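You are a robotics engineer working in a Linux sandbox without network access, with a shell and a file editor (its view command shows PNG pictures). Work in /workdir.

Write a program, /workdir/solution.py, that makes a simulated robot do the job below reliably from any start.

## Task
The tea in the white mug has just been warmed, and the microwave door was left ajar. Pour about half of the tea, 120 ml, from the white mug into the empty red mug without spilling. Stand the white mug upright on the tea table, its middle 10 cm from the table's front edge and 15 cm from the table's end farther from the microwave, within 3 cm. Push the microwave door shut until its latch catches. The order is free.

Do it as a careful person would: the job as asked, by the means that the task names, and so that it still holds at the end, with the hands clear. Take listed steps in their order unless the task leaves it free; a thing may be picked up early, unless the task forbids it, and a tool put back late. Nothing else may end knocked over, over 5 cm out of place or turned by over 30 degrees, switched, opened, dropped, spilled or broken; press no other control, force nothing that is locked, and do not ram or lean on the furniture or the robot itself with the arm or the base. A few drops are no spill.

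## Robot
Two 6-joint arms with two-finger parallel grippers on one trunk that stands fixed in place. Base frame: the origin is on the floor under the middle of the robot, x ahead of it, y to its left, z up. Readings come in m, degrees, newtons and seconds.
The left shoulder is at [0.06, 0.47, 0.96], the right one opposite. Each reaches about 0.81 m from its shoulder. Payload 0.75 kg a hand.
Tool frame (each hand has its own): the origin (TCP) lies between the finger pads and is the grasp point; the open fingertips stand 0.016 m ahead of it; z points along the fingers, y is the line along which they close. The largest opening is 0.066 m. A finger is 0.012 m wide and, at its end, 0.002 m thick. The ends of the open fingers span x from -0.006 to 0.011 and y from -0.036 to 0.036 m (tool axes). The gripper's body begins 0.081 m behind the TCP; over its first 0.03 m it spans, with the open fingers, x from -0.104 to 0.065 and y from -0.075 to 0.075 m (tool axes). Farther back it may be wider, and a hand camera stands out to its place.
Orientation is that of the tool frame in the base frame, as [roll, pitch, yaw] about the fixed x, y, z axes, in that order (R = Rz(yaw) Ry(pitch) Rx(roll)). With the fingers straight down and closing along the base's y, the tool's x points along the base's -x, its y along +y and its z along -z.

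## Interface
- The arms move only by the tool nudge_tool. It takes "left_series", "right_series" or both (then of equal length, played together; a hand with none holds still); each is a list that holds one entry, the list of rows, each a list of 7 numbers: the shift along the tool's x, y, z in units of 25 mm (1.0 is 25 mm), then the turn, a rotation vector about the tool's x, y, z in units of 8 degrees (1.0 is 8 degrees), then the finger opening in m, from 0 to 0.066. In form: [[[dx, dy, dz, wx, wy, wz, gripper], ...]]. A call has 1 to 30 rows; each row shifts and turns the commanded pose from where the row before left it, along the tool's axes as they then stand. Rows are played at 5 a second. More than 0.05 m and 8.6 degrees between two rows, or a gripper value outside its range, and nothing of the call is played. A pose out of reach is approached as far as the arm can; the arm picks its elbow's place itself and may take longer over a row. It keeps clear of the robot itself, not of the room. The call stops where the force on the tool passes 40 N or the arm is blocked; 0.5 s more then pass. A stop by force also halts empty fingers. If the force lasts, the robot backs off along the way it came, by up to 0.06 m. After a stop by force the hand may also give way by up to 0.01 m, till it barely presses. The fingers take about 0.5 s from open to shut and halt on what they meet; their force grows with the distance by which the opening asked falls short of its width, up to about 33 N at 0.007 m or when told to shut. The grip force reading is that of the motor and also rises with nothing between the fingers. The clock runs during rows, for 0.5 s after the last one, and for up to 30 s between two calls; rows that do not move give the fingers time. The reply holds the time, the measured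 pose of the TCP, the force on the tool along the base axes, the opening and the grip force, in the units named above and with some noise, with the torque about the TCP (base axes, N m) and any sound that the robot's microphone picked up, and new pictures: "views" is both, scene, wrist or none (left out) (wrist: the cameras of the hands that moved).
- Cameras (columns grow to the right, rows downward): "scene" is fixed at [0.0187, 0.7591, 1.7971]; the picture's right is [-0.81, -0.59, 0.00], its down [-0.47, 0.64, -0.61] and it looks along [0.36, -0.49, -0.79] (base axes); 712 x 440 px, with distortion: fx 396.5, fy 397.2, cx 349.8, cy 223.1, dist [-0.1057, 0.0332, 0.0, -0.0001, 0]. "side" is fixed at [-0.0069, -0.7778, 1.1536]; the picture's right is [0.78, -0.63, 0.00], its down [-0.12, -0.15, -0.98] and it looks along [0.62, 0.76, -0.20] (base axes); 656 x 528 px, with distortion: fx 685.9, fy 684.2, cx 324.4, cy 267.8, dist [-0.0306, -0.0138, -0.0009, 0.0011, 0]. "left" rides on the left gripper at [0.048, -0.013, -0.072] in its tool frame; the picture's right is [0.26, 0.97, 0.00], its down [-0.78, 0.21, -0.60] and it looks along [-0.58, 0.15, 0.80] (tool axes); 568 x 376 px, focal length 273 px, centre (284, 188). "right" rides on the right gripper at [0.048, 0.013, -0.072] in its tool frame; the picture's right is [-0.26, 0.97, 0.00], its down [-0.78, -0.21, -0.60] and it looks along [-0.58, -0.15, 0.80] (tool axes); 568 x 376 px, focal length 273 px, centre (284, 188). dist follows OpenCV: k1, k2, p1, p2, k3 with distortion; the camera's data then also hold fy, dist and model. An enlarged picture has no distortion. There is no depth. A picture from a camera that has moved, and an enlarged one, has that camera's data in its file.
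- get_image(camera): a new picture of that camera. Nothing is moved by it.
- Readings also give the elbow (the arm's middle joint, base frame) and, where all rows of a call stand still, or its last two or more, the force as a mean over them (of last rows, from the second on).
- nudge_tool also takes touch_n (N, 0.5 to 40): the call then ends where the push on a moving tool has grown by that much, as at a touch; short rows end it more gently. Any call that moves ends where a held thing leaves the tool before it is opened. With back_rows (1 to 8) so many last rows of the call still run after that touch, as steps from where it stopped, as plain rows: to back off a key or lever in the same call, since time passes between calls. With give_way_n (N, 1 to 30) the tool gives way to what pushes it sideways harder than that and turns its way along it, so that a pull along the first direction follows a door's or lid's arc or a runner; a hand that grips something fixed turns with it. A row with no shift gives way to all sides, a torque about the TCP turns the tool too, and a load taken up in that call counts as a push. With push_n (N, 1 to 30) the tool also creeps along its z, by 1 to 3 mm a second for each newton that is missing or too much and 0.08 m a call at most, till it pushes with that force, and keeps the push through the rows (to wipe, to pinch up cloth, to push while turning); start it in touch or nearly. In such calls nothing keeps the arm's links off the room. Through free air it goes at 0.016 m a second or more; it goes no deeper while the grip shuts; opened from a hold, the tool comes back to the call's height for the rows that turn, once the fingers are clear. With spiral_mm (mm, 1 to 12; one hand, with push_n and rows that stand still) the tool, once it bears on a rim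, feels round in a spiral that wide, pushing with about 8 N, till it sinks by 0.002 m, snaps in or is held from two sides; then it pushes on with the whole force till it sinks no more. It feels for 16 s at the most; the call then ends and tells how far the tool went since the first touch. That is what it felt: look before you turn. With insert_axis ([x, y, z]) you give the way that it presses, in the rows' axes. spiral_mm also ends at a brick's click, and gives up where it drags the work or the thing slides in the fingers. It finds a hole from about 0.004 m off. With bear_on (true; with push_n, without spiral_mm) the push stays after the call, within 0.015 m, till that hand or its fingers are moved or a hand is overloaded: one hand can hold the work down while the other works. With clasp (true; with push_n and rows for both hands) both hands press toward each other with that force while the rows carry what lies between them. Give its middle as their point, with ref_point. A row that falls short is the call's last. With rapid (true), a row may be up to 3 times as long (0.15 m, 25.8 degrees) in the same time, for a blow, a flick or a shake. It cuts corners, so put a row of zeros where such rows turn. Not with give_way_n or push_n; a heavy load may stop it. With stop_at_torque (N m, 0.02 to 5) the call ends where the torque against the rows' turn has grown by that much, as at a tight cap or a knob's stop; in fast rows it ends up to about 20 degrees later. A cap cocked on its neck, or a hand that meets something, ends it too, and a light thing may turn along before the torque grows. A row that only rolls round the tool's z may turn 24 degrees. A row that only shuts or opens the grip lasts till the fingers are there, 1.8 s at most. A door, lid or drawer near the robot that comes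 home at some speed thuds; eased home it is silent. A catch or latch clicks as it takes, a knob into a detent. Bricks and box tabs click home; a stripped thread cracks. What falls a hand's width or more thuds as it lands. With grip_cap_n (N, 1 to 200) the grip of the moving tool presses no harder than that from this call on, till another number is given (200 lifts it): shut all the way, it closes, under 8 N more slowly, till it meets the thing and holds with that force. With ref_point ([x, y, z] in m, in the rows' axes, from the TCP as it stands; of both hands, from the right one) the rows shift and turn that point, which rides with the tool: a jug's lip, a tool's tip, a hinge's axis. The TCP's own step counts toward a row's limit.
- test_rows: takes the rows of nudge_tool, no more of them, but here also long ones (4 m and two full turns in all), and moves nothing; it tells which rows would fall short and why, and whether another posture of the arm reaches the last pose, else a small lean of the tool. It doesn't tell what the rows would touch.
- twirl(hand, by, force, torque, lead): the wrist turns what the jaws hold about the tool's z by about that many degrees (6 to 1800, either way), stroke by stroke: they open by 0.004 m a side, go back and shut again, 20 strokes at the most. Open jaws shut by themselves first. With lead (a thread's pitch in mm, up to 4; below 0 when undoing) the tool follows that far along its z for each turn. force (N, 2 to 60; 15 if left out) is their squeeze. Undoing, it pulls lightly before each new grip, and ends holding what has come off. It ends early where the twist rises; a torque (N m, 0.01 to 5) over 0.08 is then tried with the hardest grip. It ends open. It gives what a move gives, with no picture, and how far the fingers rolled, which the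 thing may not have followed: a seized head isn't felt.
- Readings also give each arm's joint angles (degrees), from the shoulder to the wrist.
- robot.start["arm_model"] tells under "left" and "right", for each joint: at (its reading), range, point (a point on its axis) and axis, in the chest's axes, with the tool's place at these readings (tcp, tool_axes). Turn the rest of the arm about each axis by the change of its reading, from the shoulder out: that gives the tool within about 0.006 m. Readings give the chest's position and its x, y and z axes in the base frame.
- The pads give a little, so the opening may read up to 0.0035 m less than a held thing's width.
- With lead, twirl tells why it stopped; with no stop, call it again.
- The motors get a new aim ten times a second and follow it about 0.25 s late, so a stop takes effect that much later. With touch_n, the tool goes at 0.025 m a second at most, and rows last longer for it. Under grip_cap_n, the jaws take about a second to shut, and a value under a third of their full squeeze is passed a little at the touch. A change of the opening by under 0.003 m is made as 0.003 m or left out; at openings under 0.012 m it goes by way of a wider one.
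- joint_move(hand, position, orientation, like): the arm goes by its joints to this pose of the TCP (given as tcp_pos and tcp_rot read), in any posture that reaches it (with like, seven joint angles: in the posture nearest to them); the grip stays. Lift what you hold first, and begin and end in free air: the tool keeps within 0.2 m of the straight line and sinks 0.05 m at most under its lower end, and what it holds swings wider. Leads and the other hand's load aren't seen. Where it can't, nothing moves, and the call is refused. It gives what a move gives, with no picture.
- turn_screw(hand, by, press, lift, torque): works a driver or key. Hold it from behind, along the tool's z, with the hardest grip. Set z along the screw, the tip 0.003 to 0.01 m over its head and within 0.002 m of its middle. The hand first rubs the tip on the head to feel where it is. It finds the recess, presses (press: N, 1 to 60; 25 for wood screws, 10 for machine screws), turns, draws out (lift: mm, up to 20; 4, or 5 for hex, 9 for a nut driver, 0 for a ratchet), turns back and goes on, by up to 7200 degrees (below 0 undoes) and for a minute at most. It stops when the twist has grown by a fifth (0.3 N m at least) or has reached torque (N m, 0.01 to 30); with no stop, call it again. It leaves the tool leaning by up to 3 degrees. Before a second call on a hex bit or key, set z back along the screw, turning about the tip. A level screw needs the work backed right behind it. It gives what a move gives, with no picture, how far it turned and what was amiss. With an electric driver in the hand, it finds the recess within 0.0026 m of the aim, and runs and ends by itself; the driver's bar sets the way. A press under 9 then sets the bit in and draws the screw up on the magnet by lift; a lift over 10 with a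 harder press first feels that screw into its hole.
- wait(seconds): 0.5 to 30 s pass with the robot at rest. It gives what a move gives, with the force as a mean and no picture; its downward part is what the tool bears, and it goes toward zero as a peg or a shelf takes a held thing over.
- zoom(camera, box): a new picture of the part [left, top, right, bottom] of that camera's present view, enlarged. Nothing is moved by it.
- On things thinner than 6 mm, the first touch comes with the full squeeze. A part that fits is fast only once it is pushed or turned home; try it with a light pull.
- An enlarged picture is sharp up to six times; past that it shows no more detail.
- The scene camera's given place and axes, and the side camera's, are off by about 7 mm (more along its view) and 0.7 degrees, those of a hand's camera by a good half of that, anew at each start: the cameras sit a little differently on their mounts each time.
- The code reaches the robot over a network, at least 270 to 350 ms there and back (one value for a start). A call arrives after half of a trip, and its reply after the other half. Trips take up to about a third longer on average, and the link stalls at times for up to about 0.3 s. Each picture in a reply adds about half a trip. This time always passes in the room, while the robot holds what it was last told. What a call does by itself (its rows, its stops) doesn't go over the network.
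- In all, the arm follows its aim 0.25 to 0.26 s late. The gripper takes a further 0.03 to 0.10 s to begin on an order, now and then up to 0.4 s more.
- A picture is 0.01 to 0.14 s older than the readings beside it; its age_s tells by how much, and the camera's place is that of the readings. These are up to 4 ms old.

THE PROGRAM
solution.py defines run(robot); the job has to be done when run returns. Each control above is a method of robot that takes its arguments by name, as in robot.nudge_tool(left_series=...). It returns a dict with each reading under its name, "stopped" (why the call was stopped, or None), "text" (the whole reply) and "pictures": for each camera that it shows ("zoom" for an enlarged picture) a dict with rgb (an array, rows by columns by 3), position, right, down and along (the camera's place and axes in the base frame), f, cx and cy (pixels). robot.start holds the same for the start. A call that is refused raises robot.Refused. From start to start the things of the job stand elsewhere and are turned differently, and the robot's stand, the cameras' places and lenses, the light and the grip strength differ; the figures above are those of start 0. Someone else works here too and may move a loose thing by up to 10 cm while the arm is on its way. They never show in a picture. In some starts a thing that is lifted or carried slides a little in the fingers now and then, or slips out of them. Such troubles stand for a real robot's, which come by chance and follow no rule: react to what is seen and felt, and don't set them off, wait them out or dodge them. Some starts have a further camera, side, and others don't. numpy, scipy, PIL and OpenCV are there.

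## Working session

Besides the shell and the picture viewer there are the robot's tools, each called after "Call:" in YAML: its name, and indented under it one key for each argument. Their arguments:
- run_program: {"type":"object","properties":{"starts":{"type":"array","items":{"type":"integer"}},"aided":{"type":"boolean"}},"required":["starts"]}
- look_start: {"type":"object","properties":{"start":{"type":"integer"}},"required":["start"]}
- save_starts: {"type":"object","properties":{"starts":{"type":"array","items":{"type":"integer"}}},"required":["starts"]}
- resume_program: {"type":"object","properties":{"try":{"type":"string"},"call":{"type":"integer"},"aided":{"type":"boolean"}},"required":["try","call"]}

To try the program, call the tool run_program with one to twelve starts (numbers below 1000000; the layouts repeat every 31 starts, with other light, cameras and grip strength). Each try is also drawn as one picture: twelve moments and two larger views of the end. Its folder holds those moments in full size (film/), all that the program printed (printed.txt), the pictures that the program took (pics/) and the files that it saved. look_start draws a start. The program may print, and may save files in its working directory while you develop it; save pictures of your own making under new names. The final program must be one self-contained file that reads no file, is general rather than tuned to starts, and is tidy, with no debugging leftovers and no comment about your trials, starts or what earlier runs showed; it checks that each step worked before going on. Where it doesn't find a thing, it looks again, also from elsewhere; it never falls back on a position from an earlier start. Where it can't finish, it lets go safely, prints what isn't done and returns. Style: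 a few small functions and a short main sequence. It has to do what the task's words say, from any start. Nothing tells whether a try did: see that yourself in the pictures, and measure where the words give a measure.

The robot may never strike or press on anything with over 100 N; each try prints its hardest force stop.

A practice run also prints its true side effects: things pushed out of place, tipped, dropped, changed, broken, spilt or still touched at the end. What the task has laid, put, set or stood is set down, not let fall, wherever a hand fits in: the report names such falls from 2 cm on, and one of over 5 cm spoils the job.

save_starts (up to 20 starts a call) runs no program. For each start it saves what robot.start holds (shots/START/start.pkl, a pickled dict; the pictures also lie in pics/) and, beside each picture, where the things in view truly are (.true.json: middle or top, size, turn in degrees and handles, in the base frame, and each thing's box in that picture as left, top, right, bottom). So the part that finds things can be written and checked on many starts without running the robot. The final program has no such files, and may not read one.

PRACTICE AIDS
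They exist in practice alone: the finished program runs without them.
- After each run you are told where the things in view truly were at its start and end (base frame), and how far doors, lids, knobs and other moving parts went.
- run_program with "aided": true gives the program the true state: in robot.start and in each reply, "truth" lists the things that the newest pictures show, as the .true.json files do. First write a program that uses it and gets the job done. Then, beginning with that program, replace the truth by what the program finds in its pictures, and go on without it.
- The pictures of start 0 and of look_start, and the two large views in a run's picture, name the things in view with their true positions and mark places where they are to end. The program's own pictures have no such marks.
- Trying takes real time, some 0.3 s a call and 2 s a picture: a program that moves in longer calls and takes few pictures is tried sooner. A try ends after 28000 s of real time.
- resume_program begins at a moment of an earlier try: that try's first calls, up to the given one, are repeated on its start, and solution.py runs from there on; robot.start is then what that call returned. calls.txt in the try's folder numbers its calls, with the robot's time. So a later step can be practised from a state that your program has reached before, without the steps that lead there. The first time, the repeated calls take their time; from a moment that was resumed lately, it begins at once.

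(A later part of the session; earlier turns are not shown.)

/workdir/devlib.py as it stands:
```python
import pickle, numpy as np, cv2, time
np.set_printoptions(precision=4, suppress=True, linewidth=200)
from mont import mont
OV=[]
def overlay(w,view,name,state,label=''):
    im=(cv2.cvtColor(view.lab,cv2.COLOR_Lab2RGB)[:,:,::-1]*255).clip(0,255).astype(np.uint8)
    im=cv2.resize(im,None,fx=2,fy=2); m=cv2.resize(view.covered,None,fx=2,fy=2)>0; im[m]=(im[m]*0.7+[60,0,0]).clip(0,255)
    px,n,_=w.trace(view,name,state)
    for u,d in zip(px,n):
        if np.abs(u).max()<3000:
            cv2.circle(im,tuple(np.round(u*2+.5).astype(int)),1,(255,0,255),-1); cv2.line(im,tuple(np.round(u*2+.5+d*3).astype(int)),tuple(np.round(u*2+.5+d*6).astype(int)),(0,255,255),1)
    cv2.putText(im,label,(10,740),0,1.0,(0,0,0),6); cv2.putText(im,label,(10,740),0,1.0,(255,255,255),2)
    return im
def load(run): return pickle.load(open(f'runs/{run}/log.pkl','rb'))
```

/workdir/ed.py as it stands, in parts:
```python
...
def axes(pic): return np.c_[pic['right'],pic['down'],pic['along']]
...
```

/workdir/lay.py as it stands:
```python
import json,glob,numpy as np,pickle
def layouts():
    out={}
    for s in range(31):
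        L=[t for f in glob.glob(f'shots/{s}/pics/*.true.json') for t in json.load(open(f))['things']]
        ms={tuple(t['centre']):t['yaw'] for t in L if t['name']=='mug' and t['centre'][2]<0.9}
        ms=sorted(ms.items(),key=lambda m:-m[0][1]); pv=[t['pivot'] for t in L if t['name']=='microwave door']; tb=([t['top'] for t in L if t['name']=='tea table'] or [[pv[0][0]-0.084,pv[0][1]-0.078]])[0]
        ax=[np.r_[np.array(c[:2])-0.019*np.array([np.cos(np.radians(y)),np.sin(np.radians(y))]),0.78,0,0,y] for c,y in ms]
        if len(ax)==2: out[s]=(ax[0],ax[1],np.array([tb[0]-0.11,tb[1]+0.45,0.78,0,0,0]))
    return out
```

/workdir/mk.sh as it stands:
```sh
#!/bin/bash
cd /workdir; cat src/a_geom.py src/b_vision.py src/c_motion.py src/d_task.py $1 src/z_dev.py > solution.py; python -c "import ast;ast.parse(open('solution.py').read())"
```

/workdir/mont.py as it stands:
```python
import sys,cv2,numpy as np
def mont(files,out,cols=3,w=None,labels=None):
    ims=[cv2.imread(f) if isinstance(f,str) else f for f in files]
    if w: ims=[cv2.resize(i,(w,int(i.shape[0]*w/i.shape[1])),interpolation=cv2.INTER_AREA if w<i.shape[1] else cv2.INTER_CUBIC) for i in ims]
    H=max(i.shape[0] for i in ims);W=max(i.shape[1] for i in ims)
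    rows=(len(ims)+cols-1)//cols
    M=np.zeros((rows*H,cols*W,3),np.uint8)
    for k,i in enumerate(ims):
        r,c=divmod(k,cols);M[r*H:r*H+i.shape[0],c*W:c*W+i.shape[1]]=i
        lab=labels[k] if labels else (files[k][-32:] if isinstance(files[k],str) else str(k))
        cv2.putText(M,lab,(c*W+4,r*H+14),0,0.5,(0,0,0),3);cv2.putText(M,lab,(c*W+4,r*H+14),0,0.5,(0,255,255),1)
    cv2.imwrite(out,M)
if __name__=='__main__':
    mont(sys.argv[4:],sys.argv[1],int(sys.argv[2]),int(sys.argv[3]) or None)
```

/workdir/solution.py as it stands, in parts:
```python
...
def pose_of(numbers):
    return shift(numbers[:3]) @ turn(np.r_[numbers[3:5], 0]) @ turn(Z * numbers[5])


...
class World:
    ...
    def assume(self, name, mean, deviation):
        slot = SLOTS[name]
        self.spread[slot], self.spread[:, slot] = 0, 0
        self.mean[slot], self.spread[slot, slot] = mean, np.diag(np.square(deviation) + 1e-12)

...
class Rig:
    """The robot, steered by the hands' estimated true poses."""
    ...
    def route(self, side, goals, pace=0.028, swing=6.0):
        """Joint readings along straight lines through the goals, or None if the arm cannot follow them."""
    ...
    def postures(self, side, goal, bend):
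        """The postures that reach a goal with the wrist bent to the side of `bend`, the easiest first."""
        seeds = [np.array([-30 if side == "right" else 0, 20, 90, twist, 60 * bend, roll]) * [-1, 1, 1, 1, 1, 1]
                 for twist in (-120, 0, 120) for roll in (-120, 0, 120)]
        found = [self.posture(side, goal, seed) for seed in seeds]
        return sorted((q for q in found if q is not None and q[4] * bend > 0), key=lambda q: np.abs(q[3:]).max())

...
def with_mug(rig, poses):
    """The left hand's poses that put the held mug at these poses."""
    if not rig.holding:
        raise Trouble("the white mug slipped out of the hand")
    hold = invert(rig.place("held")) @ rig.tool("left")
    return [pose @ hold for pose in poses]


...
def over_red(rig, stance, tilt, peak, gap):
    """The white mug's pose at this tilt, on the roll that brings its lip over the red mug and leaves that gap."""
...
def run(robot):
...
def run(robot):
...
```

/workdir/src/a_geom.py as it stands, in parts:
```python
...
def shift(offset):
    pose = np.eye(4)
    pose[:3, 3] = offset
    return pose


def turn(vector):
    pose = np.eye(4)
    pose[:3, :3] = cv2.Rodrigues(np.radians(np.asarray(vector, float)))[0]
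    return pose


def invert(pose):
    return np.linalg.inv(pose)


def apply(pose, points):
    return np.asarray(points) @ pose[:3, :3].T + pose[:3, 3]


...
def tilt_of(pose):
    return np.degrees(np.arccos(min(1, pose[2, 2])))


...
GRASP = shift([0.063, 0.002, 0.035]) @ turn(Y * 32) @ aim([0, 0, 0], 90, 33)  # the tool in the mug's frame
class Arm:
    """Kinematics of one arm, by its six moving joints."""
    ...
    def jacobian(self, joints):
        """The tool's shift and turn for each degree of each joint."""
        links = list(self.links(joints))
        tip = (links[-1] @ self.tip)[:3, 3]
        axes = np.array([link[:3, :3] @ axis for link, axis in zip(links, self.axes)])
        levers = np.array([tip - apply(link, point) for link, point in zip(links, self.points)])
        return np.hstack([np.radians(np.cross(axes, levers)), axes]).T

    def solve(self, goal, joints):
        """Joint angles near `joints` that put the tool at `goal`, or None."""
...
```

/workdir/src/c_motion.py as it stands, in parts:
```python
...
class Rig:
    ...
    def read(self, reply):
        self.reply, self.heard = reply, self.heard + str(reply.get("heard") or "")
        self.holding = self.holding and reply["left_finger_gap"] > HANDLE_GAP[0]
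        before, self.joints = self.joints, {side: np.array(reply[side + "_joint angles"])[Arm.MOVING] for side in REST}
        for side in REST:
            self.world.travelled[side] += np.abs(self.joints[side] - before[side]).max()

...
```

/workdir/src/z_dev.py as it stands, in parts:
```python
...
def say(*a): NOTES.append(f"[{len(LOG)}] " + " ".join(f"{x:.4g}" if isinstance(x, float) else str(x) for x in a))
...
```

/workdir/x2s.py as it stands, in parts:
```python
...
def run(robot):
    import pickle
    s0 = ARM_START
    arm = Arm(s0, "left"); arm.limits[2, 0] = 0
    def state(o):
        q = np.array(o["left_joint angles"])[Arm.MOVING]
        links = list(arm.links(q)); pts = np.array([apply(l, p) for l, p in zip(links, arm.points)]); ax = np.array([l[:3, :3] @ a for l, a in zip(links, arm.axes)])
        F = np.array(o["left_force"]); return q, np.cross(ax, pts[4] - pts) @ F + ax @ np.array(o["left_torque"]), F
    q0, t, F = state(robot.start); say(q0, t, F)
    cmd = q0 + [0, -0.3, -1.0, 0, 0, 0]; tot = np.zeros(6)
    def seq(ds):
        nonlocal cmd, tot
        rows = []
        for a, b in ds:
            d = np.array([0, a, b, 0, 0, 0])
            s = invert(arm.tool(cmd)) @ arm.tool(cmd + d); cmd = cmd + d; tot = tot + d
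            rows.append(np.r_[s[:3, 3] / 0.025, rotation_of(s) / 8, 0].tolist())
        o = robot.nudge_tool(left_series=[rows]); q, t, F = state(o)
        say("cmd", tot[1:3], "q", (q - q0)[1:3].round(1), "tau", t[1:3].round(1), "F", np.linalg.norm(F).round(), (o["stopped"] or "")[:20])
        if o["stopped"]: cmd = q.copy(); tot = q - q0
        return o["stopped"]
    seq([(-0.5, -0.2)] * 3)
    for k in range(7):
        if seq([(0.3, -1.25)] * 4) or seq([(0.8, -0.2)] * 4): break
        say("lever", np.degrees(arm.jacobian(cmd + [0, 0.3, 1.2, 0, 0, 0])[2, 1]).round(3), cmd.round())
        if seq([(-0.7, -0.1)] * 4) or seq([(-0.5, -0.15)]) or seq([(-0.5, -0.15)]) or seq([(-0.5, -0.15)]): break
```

Call:
resume_program:
  try: "012_start36"
  call: 51

```text
start 36: the program ran to its end; ended at 111 s after 15 calls; force stops 1, the hardest at 40 N; side effects: mug is still touched; mug does not stay where it was left; picture: runs/016_start36/film.png
truly, at the start (base frame, m): mug middle [0.547, 0.023, 0.827], turned 180.0 degrees; mug middle [0.495, -0.114, 0.827], turned -173.0 degrees; microwave door middle [0.602, -0.129, 0.916], turned to 20.0 degrees (shut 0.0, open 100.0); microwave power dial middle [0.63, -0.353, 0.967], turned to 180.0 degrees (shut 0.0, open 180.0); teaspoon middle [0.51, -0.289, 0.787], turned -90.0 degrees; microwave timer dial middle [0.63, -0.353, 0.874], turned to 0.0 degrees (shut 0.0, open 300.0); sponge middle [0.611, -0.424, 0.796]
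truly, at the end (base frame, m): mug middle [0.586, -0.017, 0.96], turned -159.0 degrees; mug middle [0.495, -0.114, 0.827], turned -173.0 degrees; microwave door middle [0.658, -0.134, 0.916], turned to -0.0 degrees (shut 0.0, open 100.0); microwave power dial middle [0.63, -0.353, 0.967], turned to 180.0 degrees (shut 0.0, open 180.0); mug middle [0.8, -0.132, 1.087], turned 90.0 degrees; kettle switch middle [0.713, 0.193, 0.818], turned to 0.0 degrees (shut 0.0, open 14.0); microwave timer dial middle [0.63, -0.353, 0.874], turned to 0.0 degrees (shut 0.0, open 300.0); teaspoon middle [0.51, -0.289, 0.787], turned -90.0 degrees; kettle middle [0.81, 0.217, 0.894], turned -90.0 degrees; kettle lid middle [0.811, 0.245, 0.995], turned to -0.0 degrees (shut 0.0, open 82.0); sponge middle [0.611, -0.424, 0.796]; kettle base middle [0.81, 0.248, 0.791], turned -90.0 degrees
truly, parts that move: microwave door turns from 0 (shut) to 100 (open) degrees: 20 at the start, -0 to 20 on the way, -0 at the end; microwave power dial turns from 0 (shut) to 180 (open) degrees: 180 at the start, 180 to 180 on the way, 180 at the end; microwave timer dial turns from 0 (shut) to 300 (open) degrees: 0 at the start, 0 to 0 on the way, 0 at the end; kettle switch turns from 0 (shut) to 14 (open) degrees: 0 at the start, 0 to 0 on the way, 0 at the end; kettle lid turns from 0 (shut) to 82 (open) degrees: -0 at the start, -0 to -0 on the way, -0 at the end
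```

```bash
cd /workdir; cat runs/016*/notes.txt
```

```text
[0] [ 35.4  46.4  86.5 -74.1 -31.5  17.4] [ 0.4596  8.4872  1.0663  0.2163 -0.5264  0.3051] [ 12.4  -9.3 -18.9]
[1] cmd [-1.5 -0.6] q [-1.4  0. ] tau [7.5 2.9] F 16 
[2] cmd [-0.3 -5.6] q [-1.5 -4.5] tau [4.7 3.1] F 10 
[3] cmd [ 2.9 -6.4] q [-0.6 -5.2] tau [-0.8  2.3] F 15 
[3] lever -0.647 [ 35.  49.  79. -74. -32.  17.]
[4] cmd [ 0.1 -6.8] q [-0.6 -5.7] tau [5.6 2.7] F 11 
[5] cmd [-0.4  -6.95] q [-0.7 -5.7] tau [7.5 2.7] F 16 
[6] cmd [-0.9 -7.1] q [-0.7 -5.8] tau [9.6 3.7] F 20 
[7] cmd [-1.4  -7.25] q [-0.8 -5.9] tau [10.5  2.9] F 25 
[8] cmd [ -0.2  -12.25] q [ -0.8 -10.7] tau [7.  4.4] F 14 
[9] cmd [  3.   -13.05] q [ -0.3 -11.9] tau [-1.5  2.8] F 22 
[9] lever -0.676 [ 35.  49.  72. -74. -32.  17.]
[10] cmd [  0.2  -13.45] q [ -0.2 -12.3] tau [6.4 2.9] F 12 
[11] cmd [ -0.3 -13.6] q [ -0.3 -12.3] tau [8.7 3.7] F 17 
[12] cmd [ -0.8  -13.75] q [ -0.3 -12.5] tau [9.  4.9] F 17 
[13] cmd [ -1.3 -13.9] q [ -0.4 -12.6] tau [10.9  3.9] F 23 
[14] cmd [ -0.1 -18.9] q [ -0.4 -16.6] tau [6.8 6. ] F 20 
[15] cmd [  3.1 -19.7] q [ -0.1 -17.4] tau [1.4 0.2] F 5 stopped in row 4 (le
```

```bash
cd /workdir; python - <<'E'
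s=open('x2s.py').read()
i=s.index('    seq([(-0.5, -0.2)] * 3)')
s=s[:i]+'''    seq([(-0.7, -0.1)] * 12)
    for k in range(4):
        if seq([(0.8, -0.2)] * 6): break
        say("lever", np.degrees(arm.jacobian(cmd + [0, 0.3, 1.2, 0, 0, 0])[2, 1]).round(3), cmd.round())
        if seq([(-0.7, -0.1)] * 4) or any(seq([(-0.5, -0.15)]) for _ in range(5)): break
        if seq([(0, -1.0)] * 4): break
'''
open('x2s.py','w').write(s)
E
./mk.sh x2s.py
```

```text
(no output)
```

Call:
resume_program:
  try: "012_start36"
  call: 51

```text
start 36: the program ran to its end; ended at 136 s after 33 calls; force stops 0; side effects: mug is still touched; picture: runs/017_start36/film.png
truly, at the start (base frame, m): mug middle [0.547, 0.023, 0.827], turned 180.0 degrees; mug middle [0.495, -0.114, 0.827], turned -173.0 degrees; microwave door middle [0.602, -0.129, 0.916], turned to 20.0 degrees (shut 0.0, open 100.0); microwave power dial middle [0.63, -0.353, 0.967], turned to 180.0 degrees (shut 0.0, open 180.0); teaspoon middle [0.51, -0.289, 0.787], turned -90.0 degrees; microwave timer dial middle [0.63, -0.353, 0.874], turned to 0.0 degrees (shut 0.0, open 300.0); sponge middle [0.611, -0.424, 0.796]
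truly, at the end (base frame, m): mug middle [0.603, 0.003, 1.133], turned -155.0 degrees; mug middle [0.495, -0.114, 0.827], turned -173.0 degrees; tea table top [0.56, -0.05, 0.78], turned 90.0 degrees; microwave door middle [0.658, -0.134, 0.916], turned to -0.0 degrees (shut 0.0, open 100.0); microwave power dial middle [0.63, -0.353, 0.967], turned to 180.0 degrees (shut 0.0, open 180.0); mug middle [0.8, -0.132, 1.087], turned 90.0 degrees; microwave timer dial middle [0.63, -0.353, 0.874], turned to 0.0 degrees (shut 0.0, open 300.0); teaspoon middle [0.51, -0.289, 0.787], turned -90.0 degrees; kettle lid middle [0.811, 0.245, 0.995], turned to -0.0 degrees (shut 0.0, open 82.0); kettle switch middle [0.713, 0.193, 0.818], turned to 0.0 degrees (shut 0.0, open 14.0); sponge middle [0.611, -0.424, 0.796]; kettle middle [0.81, 0.217, 0.894], turned -90.0 degrees
truly, parts that move: microwave door turns from 0 (shut) to 100 (open) degrees: 20 at the start, -0 to 20 on the way, -0 at the end; microwave power dial turns from 0 (shut) to 180 (open) degrees: 180 at the start, 180 to 180 on the way, 180 at the end; microwave timer dial turns from 0 (shut) to 300 (open) degrees: 0 at the start, 0 to 0 on the way, 0 at the end; kettle switch turns from 0 (shut) to 14 (open) degrees: 0 at the start, 0 to 0 on the way, 0 at the end; kettle lid turns from 0 (shut) to 82 (open) degrees: -0 at the start, -0 to -0 on the way, -0 at the end
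```

```bash
cd /workdir; cat runs/017*/notes.txt
```

```text
[0] [ 35.4  46.4  86.5 -74.1 -31.5  17.4] [ 0.4596  8.4872  1.0663  0.2163 -0.5264  0.3051] [ 12.4  -9.3 -18.9]
[1] cmd [-8.4 -1.2] q [-8.4 -0.6] tau [7.4 3.5] F 15 
[2] cmd [-3.6 -2.4] q [-7.1 -1.3] tau [-0.8  2.9] F 17 
[2] lever -0.64 [ 35.  42.  83. -74. -32.  17.]
[3] cmd [-6.4 -2.8] q [-7.  -1.7] tau [6.8 3.4] F 13 
[4] cmd [-6.9  -2.95] q [-7.1 -2. ] tau [7.1 3.2] F 14 
[5] cmd [-7.4 -3.1] q [-7.9 -2.1] tau [7.4 2.1] F 17 
[6] cmd [-7.9  -3.25] q [-8.2 -2.1] tau [7.8 3.4] F 16 
[7] cmd [-8.4 -3.4] q [-8.9 -2.2] tau [7.4 2.8] F 16 
[8] cmd [-8.9  -3.55] q [-9.2 -2.4] tau [7.4 3.3] F 15 
[9] cmd [-8.9  -7.55] q [-9.3 -6.7] tau [7.1 3.6] F 14 
[10] cmd [-4.1  -8.75] q [-7.4 -7.5] tau [-0.7  3.1] F 20 
[10] lever -0.667 [ 35.  42.  77. -74. -32.  17.]
[11] cmd [-6.9  -9.15] q [-7.4 -7.9] tau [7.8 3.7] F 15 
[12] cmd [-7.4 -9.3] q [-7.4 -8. ] tau [8.7 3.3] F 18 
[13] cmd [-7.9  -9.45] q [-7.5 -8.4] tau [10.2  4.1] F 21 
[14] cmd [-8.4 -9.6] q [-7.5 -8.5] tau [10.6  4. ] F 22 
[15] cmd [-8.9  -9.75] q [-7.6 -8.6] tau [11.8  2.6] F 30 
[16] cmd [-9.4 -9.9] q [-7.6 -8.6] tau [13.3  3.9] F 31 
[17] cmd [ -9.4 -13.9] q [ -7.7 -12.3] tau [12.6  5. ] F 25 
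[18] cmd [ -4.6 -15.1] q [ -7.8 -13.5] tau [0.1 3.4] F 21 
[18] lever -0.687 [ 35.  41.  70. -74. -32.  17.]
[19] cmd [ -7.4 -15.5] q [ -7.7 -13.8] tau [7.3 3.8] F 14 
[20] cmd [ -7.9  -15.65] q [ -7.8 -14. ] tau [8.  5.7] F 18 
[21] cmd [ -8.4 -15.8] q [ -7.8 -14.1] tau [9.5 5.6] F 18 
[22] cmd [ -8.9  -15.95] q [ -7.9 -14.3] tau [11.   5.7] F 20 
[23] cmd [ -9.4 -16.1] q [ -7.9 -14.5] tau [11.3  5.7] F 21 
[24] cmd [ -9.9  -16.25] q [ -7.9 -14.7] tau [12.6  5. ] F 25 
[25] cmd [ -9.9  -20.25] q [ -8.  -18.1] tau [12.8  6.2] F 24 
[26] cmd [ -5.1  -21.45] q [ -8.4 -20.1] tau [-1.1  2.7] F 22 
[26] lever -0.702 [ 35.  41.  64. -74. -32.  17.]
[27] cmd [ -7.9  -21.85] q [ -8.4 -20.8] tau [6.6 2.2] F 14 
[28] cmd [ -8.4 -22. ] q [ -8.4 -20.8] tau [9.  3.2] F 19 
[29] cmd [ -8.9  -22.15] q [ -8.5 -20.9] tau [10.8  3.3] F 25 
[30] cmd [ -9.4 -22.3] q [ -8.5 -20.9] tau [10.7  3.2] F 25 
[31] cmd [ -9.9  -22.45] q [ -8.6 -20.9] tau [11.8  3.8] F 26 
[32] cmd [-10.4 -22.6] q [ -8.6 -21.4] tau [14.1  4.8] F 30 
[33] cmd [-10.4 -26.6] q [ -8.7 -25.3] tau [14.   4.9] F 30 
```

```bash
cd /workdir; cat > an10.py <<'E'
import pickle,glob,sys,numpy as np
exec(open('src/a_geom.py').read())
np.set_printoptions(precision=2,suppress=True,linewidth=200)
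def moment(arm,q,kg):
    links=list(arm.links(q)); pts=np.array([apply(l,p) for l,p in zip(links,arm.points)]); ax=links[1][:3,:3]@arm.axes[1]
    tool=links[-1]@arm.tip
    P=[pts[2],pts[4],apply(tool,[0,0,-0.1]),apply(tool@invert(GRASP),[0,0,.04])]
    return sum(m*9.81*abs(np.cross(p-pts[1],Z)@ax) for m,p in zip((0.8,0.55,0.85,kg),P))
if __name__=='__main__':
  s0=pickle.load(open('runs/012_start36/log.pkl','rb'))[0]; arm=Arm(s0,'left')
  for lab,q in (('ok',(46.4,86.5)),('ok',(39.3,84.5)),('no',(45.8,81)),('no',(39,78))): print(lab,moment(arm,np.array([35.4,*q,-74.1,-31.5,17.4]),.55))
  for p in sorted(glob.glob('runs/00[89]_start*/log.pkl')+glob.glob('runs/01[012]_start*/log.pkl')):
    s,L=pickle.load(open(p,'rb')); arm=Arm(s,'left'); arm.limits[2,0]=0; prev=None; ok=[]; no=[]; kg=.55
    for i,(n,kw,o) in enumerate(L):
        if 'left_joint angles' not in o: continue
        q=np.array(o['left_joint angles'])[Arm.MOVING]
        if n=='nudge_tool' and 'left_series' in kw and o['left_finger_gap']<.02 and prev is not None:
            rows=np.array(kw['left_series'][0]); pose=arm.tool(prev); qq=prev; Q=[prev]
            for r in rows:
                pose=pose@shift(r[:3]*.025)@turn(r[3:6]*8); x=arm.solve(pose,qq); qq=qq if x is None else x; Q.append(qq)
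            Q=np.array(Q); tilt=[tilt_of(arm.tool(x)@invert(GRASP)) for x in Q]
            if max(tilt)>52: kg=.43
            k=Q[:,1].argmax(); up=Q[k,1]-Q[-1,1]
            if up>4.5:
                G=moment(arm,Q[k] if k else prev,kg)
                (no if o['stopped'] else ok).append(round(G,2))
        prev=q
    print(p[5:16],'rose',sorted(ok)[-3:],'failed',no)
E
python an10.py
cat > t18.py <<'E'
from devlib import *
from lay import layouts
from an10 import moment
exec(open('solution.py').read().split('def run(robot):\n    import')[0].split('ARM_START')[0])
def note(*a): pass
class R: start=pickle.load(open('shots/0/start.pkl','rb'))
rig=Rig(R); w=rig.world; rig.holding=True; arm=w.arms['left']
for s,(W,Rd,T) in layouts().items():
    w.assume('table',T,np.zeros(6)); w.assume('red',Rd,np.zeros(6)); w.assume('held',[0,0,0,2,-4,8],np.zeros(6))
    q=rig.postures('left',pose_of(W)@GRASP,-1)[0]; o='%2d dist %.3f lift %.1f'%(s,np.hypot(Rd[0]-.06,Rd[1]-.47),moment(arm,q,.55))
    rig.joints['left']=rig.postures('left',shift(.125*Z)@pose_of(W)@GRASP,-1)[0]
    for yaw,lean in ((176,0),(160,0),(176,20),(160,20),(145,20),(160,-15)):
        st=turn(Z*yaw)@turn(X*lean); p=rig.route('left',with_mug(rig,[over_red(rig,st,t,70,.012) for t in (0,36)]))
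        o+=' | '+('%.1f %.1f e%3.0f'%(moment(arm,p[-1],.55),moment(arm,p[-1],.43),p[-1][2]) if p else '      --      ')
    print(o)
E
OMP_NUM_THREADS=1 python t18.py | sort -k3 -n | tail -20
```

```text
ok 12.819255570217
ok 12.904192960803911
no 13.248834707349081
no 13.281540306491019
008_start0/ rose [np.float64(10.31), np.float64(10.58)] failed []
009_start31 rose [np.float64(10.39), np.float64(10.55), np.float64(10.6)] failed []
009_start33 rose [np.float64(10.12), np.float64(10.44), np.float64(11.44)] failed []
009_start36 rose [np.float64(12.69), np.float64(13.72)] failed [np.float64(13.25)]
009_start40 rose [np.float64(9.93), np.float64(11.0), np.float64(11.13)] failed []
009_start42 rose [np.float64(11.71), np.float64(12.38), np.float64(12.58)] failed []
009_start48 rose [np.float64(10.43), np.float64(12.17), np.float64(12.95)] failed []
010_start36 rose [np.float64(12.86), np.float64(12.88), np.float64(13.59)] failed [np.float64(13.71), np.float64(13.7)]
010_start42 rose [np.float64(12.53), np.float64(12.55), np.float64(12.75)] failed []
010_start51 rose [] failed []
010_start56 rose [np.float64(11.44), np.float64(12.14), np.float64(12.3)] failed []
010_start62 rose [np.float64(10.18), np.float64(10.56), np.float64(10.59)] failed []
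010_start7/ rose [np.float64(10.41), np.float64(11.06), np.float64(12.22)] failed []
011_start36 rose [np.float64(12.81), np.float64(13.43)] failed []
011_start40 rose [np.float64(9.88), np.float64(9.91), np.float64(11.06)] failed []
011_start42 rose [np.float64(12.49), np.float64(12.52), np.float64(12.61)] failed []
011_start48 rose [np.float64(10.51), np.float64(11.79), np.float64(12.8)] failed []
011_start51 rose [] failed []
012_start36 rose [np.float64(12.82), np.float64(12.85)] failed [np.float64(13.76), np.float64(13.76), np.float64(13.76), np.float64(13.77), np.float64(13.75), np.float64(13.73), np.float64(13.72), np.float64(13.69)]
012_start48 rose [np.float64(10.61), np.float64(10.61), np.float64(12.93)] failed [np.float64(13.16), np.float64(13.11), np.float64(13.06), np.float64(13.0)]
012_start51 rose [np.float64(12.31), np.float64(12.34)] failed [np.float64(13.31), np.float64(13.28), np.float64(13.25), np.float64(13.24), np.float64(13.23), np.float64(13.2), np.float64(13.16), np.float64(13.12)]
012_start62 rose [np.float64(9.48), np.float64(10.57), np.float64(10.59)] failed []
 3 dist 0.612 lift 10.4 | 11.7 10.9 e 90 | 11.5 10.8 e 87 | 11.3 10.6 e102 | 11.3 10.6 e 97 | 11.5 10.8 e 86 | 12.0 11.3 e 76
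30 dist 0.617 lift 9.9 | 11.8 11.0 e 89 | 11.7 10.9 e 86 | 11.4 10.7 e101 | 11.4 10.7 e 95 | 11.6 10.9 e 85 | 12.2 11.4 e 74
29 dist 0.620 lift 10.6 | 11.8 11.1 e 88 | 11.7 11.0 e 84 | 11.5 10.7 e 99 | 11.5 10.8 e 93 | 11.8 11.1 e 82 | 12.2 11.5 e 72
 2 dist 0.623 lift 9.7 | 11.8 11.1 e 87 | 11.8 11.1 e 81 | 11.5 10.8 e 98 | 11.6 10.9 e 89 | 11.9 11.3 e 77 | 12.3 11.5 e 71
24 dist 0.627 lift 10.6 | 11.9 11.2 e 85 | 11.9 11.2 e 79 | 11.6 10.9 e 96 | 11.7 11.0 e 87 | 12.1 11.4 e 73 | 12.4 11.6 e 69
26 dist 0.628 lift 10.1 | 12.0 11.2 e 85 | 12.0 11.3 e 79 | 11.7 10.9 e 96 | 11.8 11.1 e 87 | 12.1 11.4 e 74 | 12.4 11.7 e 68
18 dist 0.629 lift 9.8 | 12.0 11.2 e 84 | 12.0 11.3 e 77 | 11.7 11.0 e 94 | 11.8 11.1 e 84 | 12.2 11.6 e 70 | 12.4 11.7 e 67
 8 dist 0.632 lift 10.8 | 12.1 11.3 e 84 | 12.1 11.3 e 79 | 11.7 11.0 e 95 | 11.8 11.1 e 87 | 12.1 11.5 e 75 | 12.5 11.8 e 67
14 dist 0.643 lift 9.9 | 12.4 11.6 e 80 | 12.3 11.6 e 75 | 12.0 11.3 e 92 | 12.1 11.4 e 84 | 12.4 11.7 e 71 | 12.8 12.0 e 63
22 dist 0.648 lift 10.7 | 12.5 11.7 e 79 | 12.4 11.7 e 75 | 12.2 11.4 e 92 | 12.2 11.4 e 85 | 12.4 11.7 e 73 | 13.0 12.2 e 62
12 dist 0.649 lift 11.1 | 12.5 11.7 e 77 | 12.5 11.8 e 70 | 12.1 11.4 e 88 | 12.3 11.6 e 78 | 12.7 12.0 e 61 | 12.9 12.2 e 59
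23 dist 0.660 lift 10.1 | 12.8 12.0 e 75 | 12.7 12.0 e 70 | 12.4 11.6 e 88 | 12.5 11.7 e 80 | 12.7 12.0 e 67 | 13.2 12.4 e 56
21 dist 0.665 lift 9.8 | 12.9 12.1 e 73 | 12.9 12.1 e 67 | 12.5 11.8 e 86 | 12.6 11.9 e 77 | 12.9 12.2 e 62 | 13.4 12.6 e 53
 7 dist 0.673 lift 10.4 | 13.2 12.4 e 71 | 13.1 12.3 e 68 | 12.8 12.0 e 85 | 12.7 11.9 e 80 | 12.9 12.1 e 70 | 13.6 12.8 e 51
25 dist 0.680 lift 11.4 | 13.2 12.4 e 66 | 13.3 12.5 e 57 | 12.9 12.1 e 78 | 13.1 12.3 e 67 | 13.5 12.7 e 46 | 13.7 12.9 e 42
28 dist 0.686 lift 9.8 | 13.5 12.7 e 66 | 13.4 12.6 e 61 | 13.1 12.3 e 80 | 13.1 12.3 e 74 | 13.3 12.5 e 60 | 14.0 13.1 e 42
11 dist 0.692 lift 12.4 | 13.6 12.8 e 62 | 13.6 12.8 e 55 | 13.2 12.4 e 77 | 13.3 12.5 e 67 | 13.6 12.8 e 49 |       --      
17 dist 0.695 lift 10.5 | 13.7 12.9 e 62 | 13.6 12.8 e 56 | 13.3 12.4 e 77 | 13.3 12.5 e 69 | 13.6 12.8 e 53 |       --      
20 dist 0.732 lift 12.6 | 14.7 13.8 e 42 |       --       | 14.2 13.3 e 64 | 14.1 13.3 e 58 | 14.3 13.5 e 42 |       --      
 5 dist 0.738 lift 12.9 |       --       |       --       | 14.4 13.5 e 62 | 14.3 13.4 e 56 |       --       |       --      
```

```bash
cd /workdir && ls && cat mk.sh && wc -l src/*.py && cat src/a_geom.py
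```

```text
an1.py
an10.py
an2.py
an3.py
an4.py
an5.py
an6.py
an7.py
an8.py
an9.py
devlib.py
e1.py
e2.py
e3.py
e4.py
e5.py
ed.py
edlib.py
ev1.py
g.sh
lay.py
lib0.py
mk.sh
mont.py
pics
pr.sh
replay.py
runs
shots
solution.py
src
src_v1
start0
summ.py
t1.py
t10.py
t11.py
t12.py
t13.py
t14.py
t15.py
t16.py
t17.py
t18.py
t2.py
t3.py
t4.py
t5.py
t6.py
t7.py
t8.py
t9.py
v
x1.py
x2.py
x2s.py
#!/bin/bash
cd /workdir; cat src/a_geom.py src/b_vision.py src/c_motion.py src/d_task.py $1 src/z_dev.py > solution.py; python -c "import ast;ast.parse(open('solution.py').read())"
  129 src/a_geom.py
  317 src/b_vision.py
  159 src/c_motion.py
  348 src/d_task.py
   43 src/z_dev.py
  996 total
"""Shuts the microwave, pours 120 ml of tea into the red mug and stands the white mug on its spot.

The hands lie some degrees off their readings. So each wrist picture is matched against outlines of
the things in it, and one running estimate holds both the things' places and the arms' errors.
Lengths are in metres, angles in degrees, and poses are 4 x 4 matrices.
"""
import cv2
import numpy as np
from scipy.spatial.transform import Rotation

WANTED_ML = 120
SPOT = np.array([0.10, -0.15, 0.0])  # from the table's front corner at the end far from the microwave

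TABLE_TOP = 0.78
MUG_RADIUS, MUG_FOOT, MUG_HEIGHT, MUG_BORE, MUG_FLOOR = 0.0392, 0.0379, 0.0938, 0.0348, 0.006
HANDLE = np.array([(44, 0, 77.7), (52.5, 0, 79.1), (60.1, 0, 75.7), (67.9, 0, 67.1), (70.8, 0, 56.1),
                   (69.4, 0, 45.5), (62.9, 0, 33.5), (54.7, 0, 22.9), (46.7, 0, 17.7)]) / 1000
HANDLE_HALF_THICK, HANDLE_HALF_WIDE = 0.0048, 0.0071
HANDLE_GAP = (0.004, 0.014)  # the fingers' opening on the handle
MIDDLE = 0.008
DOOR_WIDTH, DOOR_FOOT = 0.32, 0.013
FINGER = np.array([(-18.8, 37.7, -33.3), (-1.1, 33, 16.7), (8.5, 33, 16.7), (8.5, 34.9, 16.7),
                   (14.5, 47.8, -13.3)]) / 1000
OPEN = 0.066
X, Y, Z = np.eye(3)


class Trouble(Exception):
    """A step could not be done."""


# ---------------------------------------------------------------- geometry

def unit(v):
    return v / np.linalg.norm(v, axis=-1, keepdims=True)


def shift(offset):
    pose = np.eye(4)
    pose[:3, 3] = offset
    return pose


def turn(vector):
    pose = np.eye(4)
    pose[:3, :3] = cv2.Rodrigues(np.radians(np.asarray(vector, float)))[0]
    return pose


def invert(pose):
    return np.linalg.inv(pose)


def apply(pose, points):
    return np.asarray(points) @ pose[:3, :3].T + pose[:3, 3]


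def rotation_of(pose):
    return Rotation.from_matrix(pose[:3, :3]).as_rotvec(degrees=True)


def heading_of(vector):
    return np.degrees(np.arctan2(vector[1], vector[0]))


def tilt_of(pose):
    return np.degrees(np.arccos(min(1, pose[2, 2])))


def aim(position, heading, pitch, roll=0):
    """A tool pose that points along `heading`, `pitch` below level; at roll 0 the camera is underneath."""
    return shift(position) @ turn(Z * heading) @ turn(Y * (90 + pitch)) @ turn(Z * roll)


def between(start, end, share):
    swing = turn(rotation_of(invert(start) @ end) * share)
    return shift((end - start)[:3, 3] * share) @ start @ swing


GRASP = shift([0.063, 0.002, 0.035]) @ turn(Y * 32) @ aim([0, 0, 0], 90, 33)  # the tool in the mug's frame


class Arm:
    """Kinematics of one arm, by its six moving joints."""
    MOVING = [0, 1, 3, 4, 5, 6]

    def __init__(self, start, side):
        model = start["arm_model"][side]
        chest = shift(start["chest position"])
        chest[:3, :3] = Rotation.from_matrix(np.transpose(start["chest axes"])).as_matrix()
        self.home, self.limits, axes, points = (
            np.array(model[key], float)[self.MOVING] for key in ("at", "range", "axis", "point"))
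        self.limits[2, 0] = 37  # with a straighter elbow the joints' friction reads as a large force
        self.axes, self.points = unit(axes) @ chest[:3, :3].T, apply(chest, points)
        self.tip = chest @ shift(model["tcp"])
        self.tip[:3, :3] = chest[:3, :3] @ Rotation.from_matrix(np.transpose(model["tool_axes"])).as_matrix()
        self.wrist = apply(invert(self.tip), self.points[4])

    def links(self, joints):
        pose = np.eye(4)
        for axis, point, angle in zip(self.axes, self.points, joints - self.home):
            pose = pose @ shift(point) @ turn(axis * angle) @ shift(-point)
            yield pose

    def tool(self, joints):
        return list(self.links(joints))[-1] @ self.tip

    def jacobian(self, joints):
        """The tool's shift and turn for each degree of each joint."""
        links = list(self.links(joints))
        tip = (links[-1] @ self.tip)[:3, 3]
        axes = np.array([link[:3, :3] @ axis for link, axis in zip(links, self.axes)])
        levers = np.array([tip - apply(link, point) for link, point in zip(links, self.points)])
        return np.hstack([np.radians(np.cross(axes, levers)), axes]).T

    def solve(self, goal, joints):
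        """Joint angles near `joints` that put the tool at `goal`, or None."""
        scale = np.array([100, 100, 100, 1, 1, 1])
        for _ in range(40):
            pose = self.tool(joints)
            error = scale * np.r_[(goal - pose)[:3, 3], rotation_of(goal @ invert(pose))]
            if np.abs(error).max() < 0.005:
                inside = (joints > self.limits[:, 0] + 3) & (joints < self.limits[:, 1] - 3)
                return joints if inside.all() else None
            slope = scale[:, None] * self.jacobian(joints)
            step = np.linalg.solve(slope.T @ slope + 1e-4 * np.eye(6), slope.T @ error)
            joints = joints + step * min(1, 15 / np.abs(step).max())
        return None
```

```bash
cd /workdir && cat src/c_motion.py
```

```text
# ---------------------------------------------------------------- moving and looking

REST = {"left": [0.38, 0.30, 1.12], "right": [0.33, -0.27, 1.10]}


def play(lever, loaded):
    """By how much each joint's command leads its reading while it moves down, and up, its scale."""
    down = [-0.25, -1.0 - lever * (2.2 + 2.2 * loaded), -0.75 - 0.45 * loaded, -0.25, -0.25, -0.25]
    up = [0.25, -0.2 - lever * loaded, -0.05 - 0.3 * loaded, 0.25, 0.25, 0.25]
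    return np.array([down, up])


class Rig:
    """The robot, steered by the hands' estimated true poses."""

    def __init__(self, robot):
        self.robot, self.world = robot, World(robot.start)
        self.gap = {side: OPEN for side in REST}
        self.lead = {side: play(0.3, False).mean(0) for side in REST}
        self.joints = {side: arm.home for side, arm in self.world.arms.items()}
        self.heard, self.holding = "", False
        self.read(robot.start)

    def read(self, reply):
        self.reply, self.heard = reply, self.heard + str(reply.get("heard") or "")
        self.holding = self.holding and reply["left_finger_gap"] > HANDLE_GAP[0]
        before, self.joints = self.joints, {side: np.array(reply[side + "_joint angles"])[Arm.MOVING] for side in REST}
        for side in REST:
            self.world.travelled[side] += np.abs(self.joints[side] - before[side]).max()

    def tool(self, side):
        return self.world.tool(side, self.joints)

    def place(self, name):
        return self.world.place(name, self.joints)

    def posture(self, side, goal, joints):
        """Joint readings near `joints` at which the hand is truly at `goal`, or None."""
        offsets = self.world.mean[SLOTS[side]]
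        found = self.world.arms[side].solve(goal, joints + offsets)
        return None if found is None else found - offsets

    def route(self, side, goals, pace=0.028, swing=6.0):
        """Joint readings along straight lines through the goals, or None if the arm cannot follow them."""
        pose, path = self.tool(side), [self.joints[side]]
        for goal in goals:
            length = max(np.linalg.norm((goal - pose)[:3, 3]) / pace, np.linalg.norm(rotation_of(invert(pose) @ goal)) / swing)
            for share in np.linspace(0, 1, int(length) + 2)[1:]:
                path.append(self.posture(side, between(pose, goal, share), path[-1]))
                if path[-1] is None or np.abs(path[-1] - path[-2]).max() > 25:
                    return None
            pose = goal
        return path

    def follow(self, side, path, **options):
        """Plays up to 30 steps of a path, taking up the joints' play where they turn back; tells if all ran."""
        arm, lead, rows = self.world.arms[side], self.lead[side], []
        for here, there in zip(path, path[1:]):
            bounds = play(abs(np.degrees(arm.jacobian(there)[2, 1])), self.holding and side == "left")
            after = lead + np.clip(np.clip(lead + 4 * (there - here), *bounds) - lead, -1.4, 1.4)
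            step, lead = invert(arm.tool(here + lead)) @ arm.tool(there + after), after
            rows.append(np.r_[step[:3, 3] / 0.025, rotation_of(step) / 8, self.gap[side]].tolist())
        expected = self.joints[side] + path[-1] - path[0]
        self.read(self.robot.nudge_tool(**{side + "_series": [rows]}, **options))
        self.lead[side] = np.clip(0 if self.reply["stopped"] else lead + expected - self.joints[side], *bounds)
        return not self.reply["stopped"]

    def move(self, side, *goals, pace=0.028, swing=6.0, **options):
        path = self.route(side, goals, pace, swing)
        if path is None:
            raise Trouble(f"the {side} arm cannot reach where it has to go")
        done = all(self.follow(side, path[i:i + 31], **options) for i in range(0, len(path) - 1, 30))
        note("move", side, goals[-1], self)  # DEV
        return done

    def stairs(self, side, goal):
        """The way to a goal; on a long arm shoulder and elbow take turns on it, the rising one first.

        Where these two work against each other, their friction reads as a force that stops the arm.
        """
        path, arm, start = self.route(side, [goal]), self.world.arms[side], self.tool(side)
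        if path is None:
            return [goal]
        here, there, rise = path[0], path[-1], np.array([0, -1, -1, 0, 0, 0])
        shoulder, elbow = (there - here)[1:3]
        long = min(here[2], there[2]) < (88 if self.holding and side == "left" and elbow > 0 else 58)
        if not long or shoulder * elbow > -0.06:
            return [goal]
        corner = np.where(rise, np.minimum(here, there), (here + there) / 2)
        count, poses = 2 + int(np.abs(there - here)[1:3].max() / 4), []
        postures = np.r_[np.linspace(here, corner, count) + rise, np.linspace(corner, there, count)]
        for posture, share in zip(postures, np.linspace(0, 1, 2 * count)):
            pose, turned = between(start, goal, share), self.world.tool(side, {side: posture})
            poses.append(shift(apply(turned, arm.wrist) - apply(pose, arm.wrist)) @ pose)
        note("text", "  stairs", here.round(), there.round(), bool(self.route(side, poses)))  # DEV
        return poses if self.route(side, poses) else [goal]

    def go(self, side, goal, within=0.01, **speed):
        """Moves to a goal and corrects until the hand is near enough."""
        for _ in range(4):
            free = self.move(side, *self.stairs(side, goal), **speed)
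            if np.linalg.norm((self.tool(side) - goal)[:3, 3]) < within and free:
                return
        if not free:
            raise Trouble(f"the {side} arm was stopped: {self.reply['stopped']}")

    def fingers(self, side, gap):
        self.gap[side] = gap
        self.follow(side, [self.joints[side]] * 6)
        return self.reply[side + "_finger_gap"]

    def wait(self, seconds):
        self.read(self.robot.wait(seconds=seconds))

    def postures(self, side, goal, bend):
        """The postures that reach a goal with the wrist bent to the side of `bend`, the easiest first."""
        seeds = [np.array([-30 if side == "right" else 0, 20, 90, twist, 60 * bend, roll]) * [-1, 1, 1, 1, 1, 1]
                 for twist in (-120, 0, 120) for roll in (-120, 0, 120)]
        found = [self.posture(side, goal, seed) for seed in seeds]
        return sorted((q for q in found if q is not None and q[4] * bend > 0), key=lambda q: np.abs(q[3:]).max())

    def travel(self, side, goal, bend=1):
        """Brings an empty hand to a goal, turning it over at its resting place where need be; tells if it could."""
        if self.joints[side][4] * bend < 0 or self.route(side, [goal]) is None:
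            turned = shift(REST[side] - goal[:3, 3]) @ goal
            choices = self.postures(side, goal, bend)
            posture = self.posture(side, turned, choices[0]) if choices else None
            if posture is None:
                return False
            self.go(side, shift(REST[side] - self.tool(side)[:3, 3]) @ self.tool(side), within=0.03)
            pose = self.world.arms[side].tool(posture)
            angles = Rotation.from_matrix(pose[:3, :3]).as_euler("xyz", degrees=True)
            self.read(self.robot.joint_move(hand=side, position=pose[:3, 3].tolist(), orientation=angles.tolist(),
                                            like=np.insert(posture, 2, 0).tolist()))
            if self.route(side, [goal]) is None:
                return False
        self.go(side, goal, within=0.02)
        return True

    def watching(self, side, target, heading, elevation, distance, roll=0, row=110):
        """The tool pose whose camera sees `target` from that bearing, mid-picture in that row."""
        mount = self.world.mounts[side]
        ray = mount[:3, :3] @ unit(np.array([0, (row - 188) / 273, 1]))
        level = turn(unit(np.cross(ray, Z)) * np.degrees(np.arccos(ray[2])))
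        return aim(target, heading, elevation, roll) @ shift(-distance * Z) @ level @ shift(-mount[:3, 3])

    def look(self, side, point=None, radius=0.07):
        """A new view of a wrist camera, enlarged round a point if one is given and in the picture."""
        if point is not None:
            x, y, depth = apply(invert(self.world.camera(side, self.joints)), point)
            picture = self.robot.start["pictures"][side]
            size = np.array(picture["rgb"].shape[1::-1])
            half = size * min(0.5, picture["f"] * radius / max(depth, 0.01) / size[1])
            middle = np.clip(size / 2 + picture["f"] * np.array([x, y]) / max(depth, 0.01), half, size - half)
            box = np.r_[middle - half, middle + half].astype(int).tolist()
            return self.world.view(self.robot.zoom(camera=side, box=box)["pictures"]["zoom"], side, self.joints)
        return self.world.view(self.robot.get_image(camera=side)["pictures"][side], side, self.joints)
```

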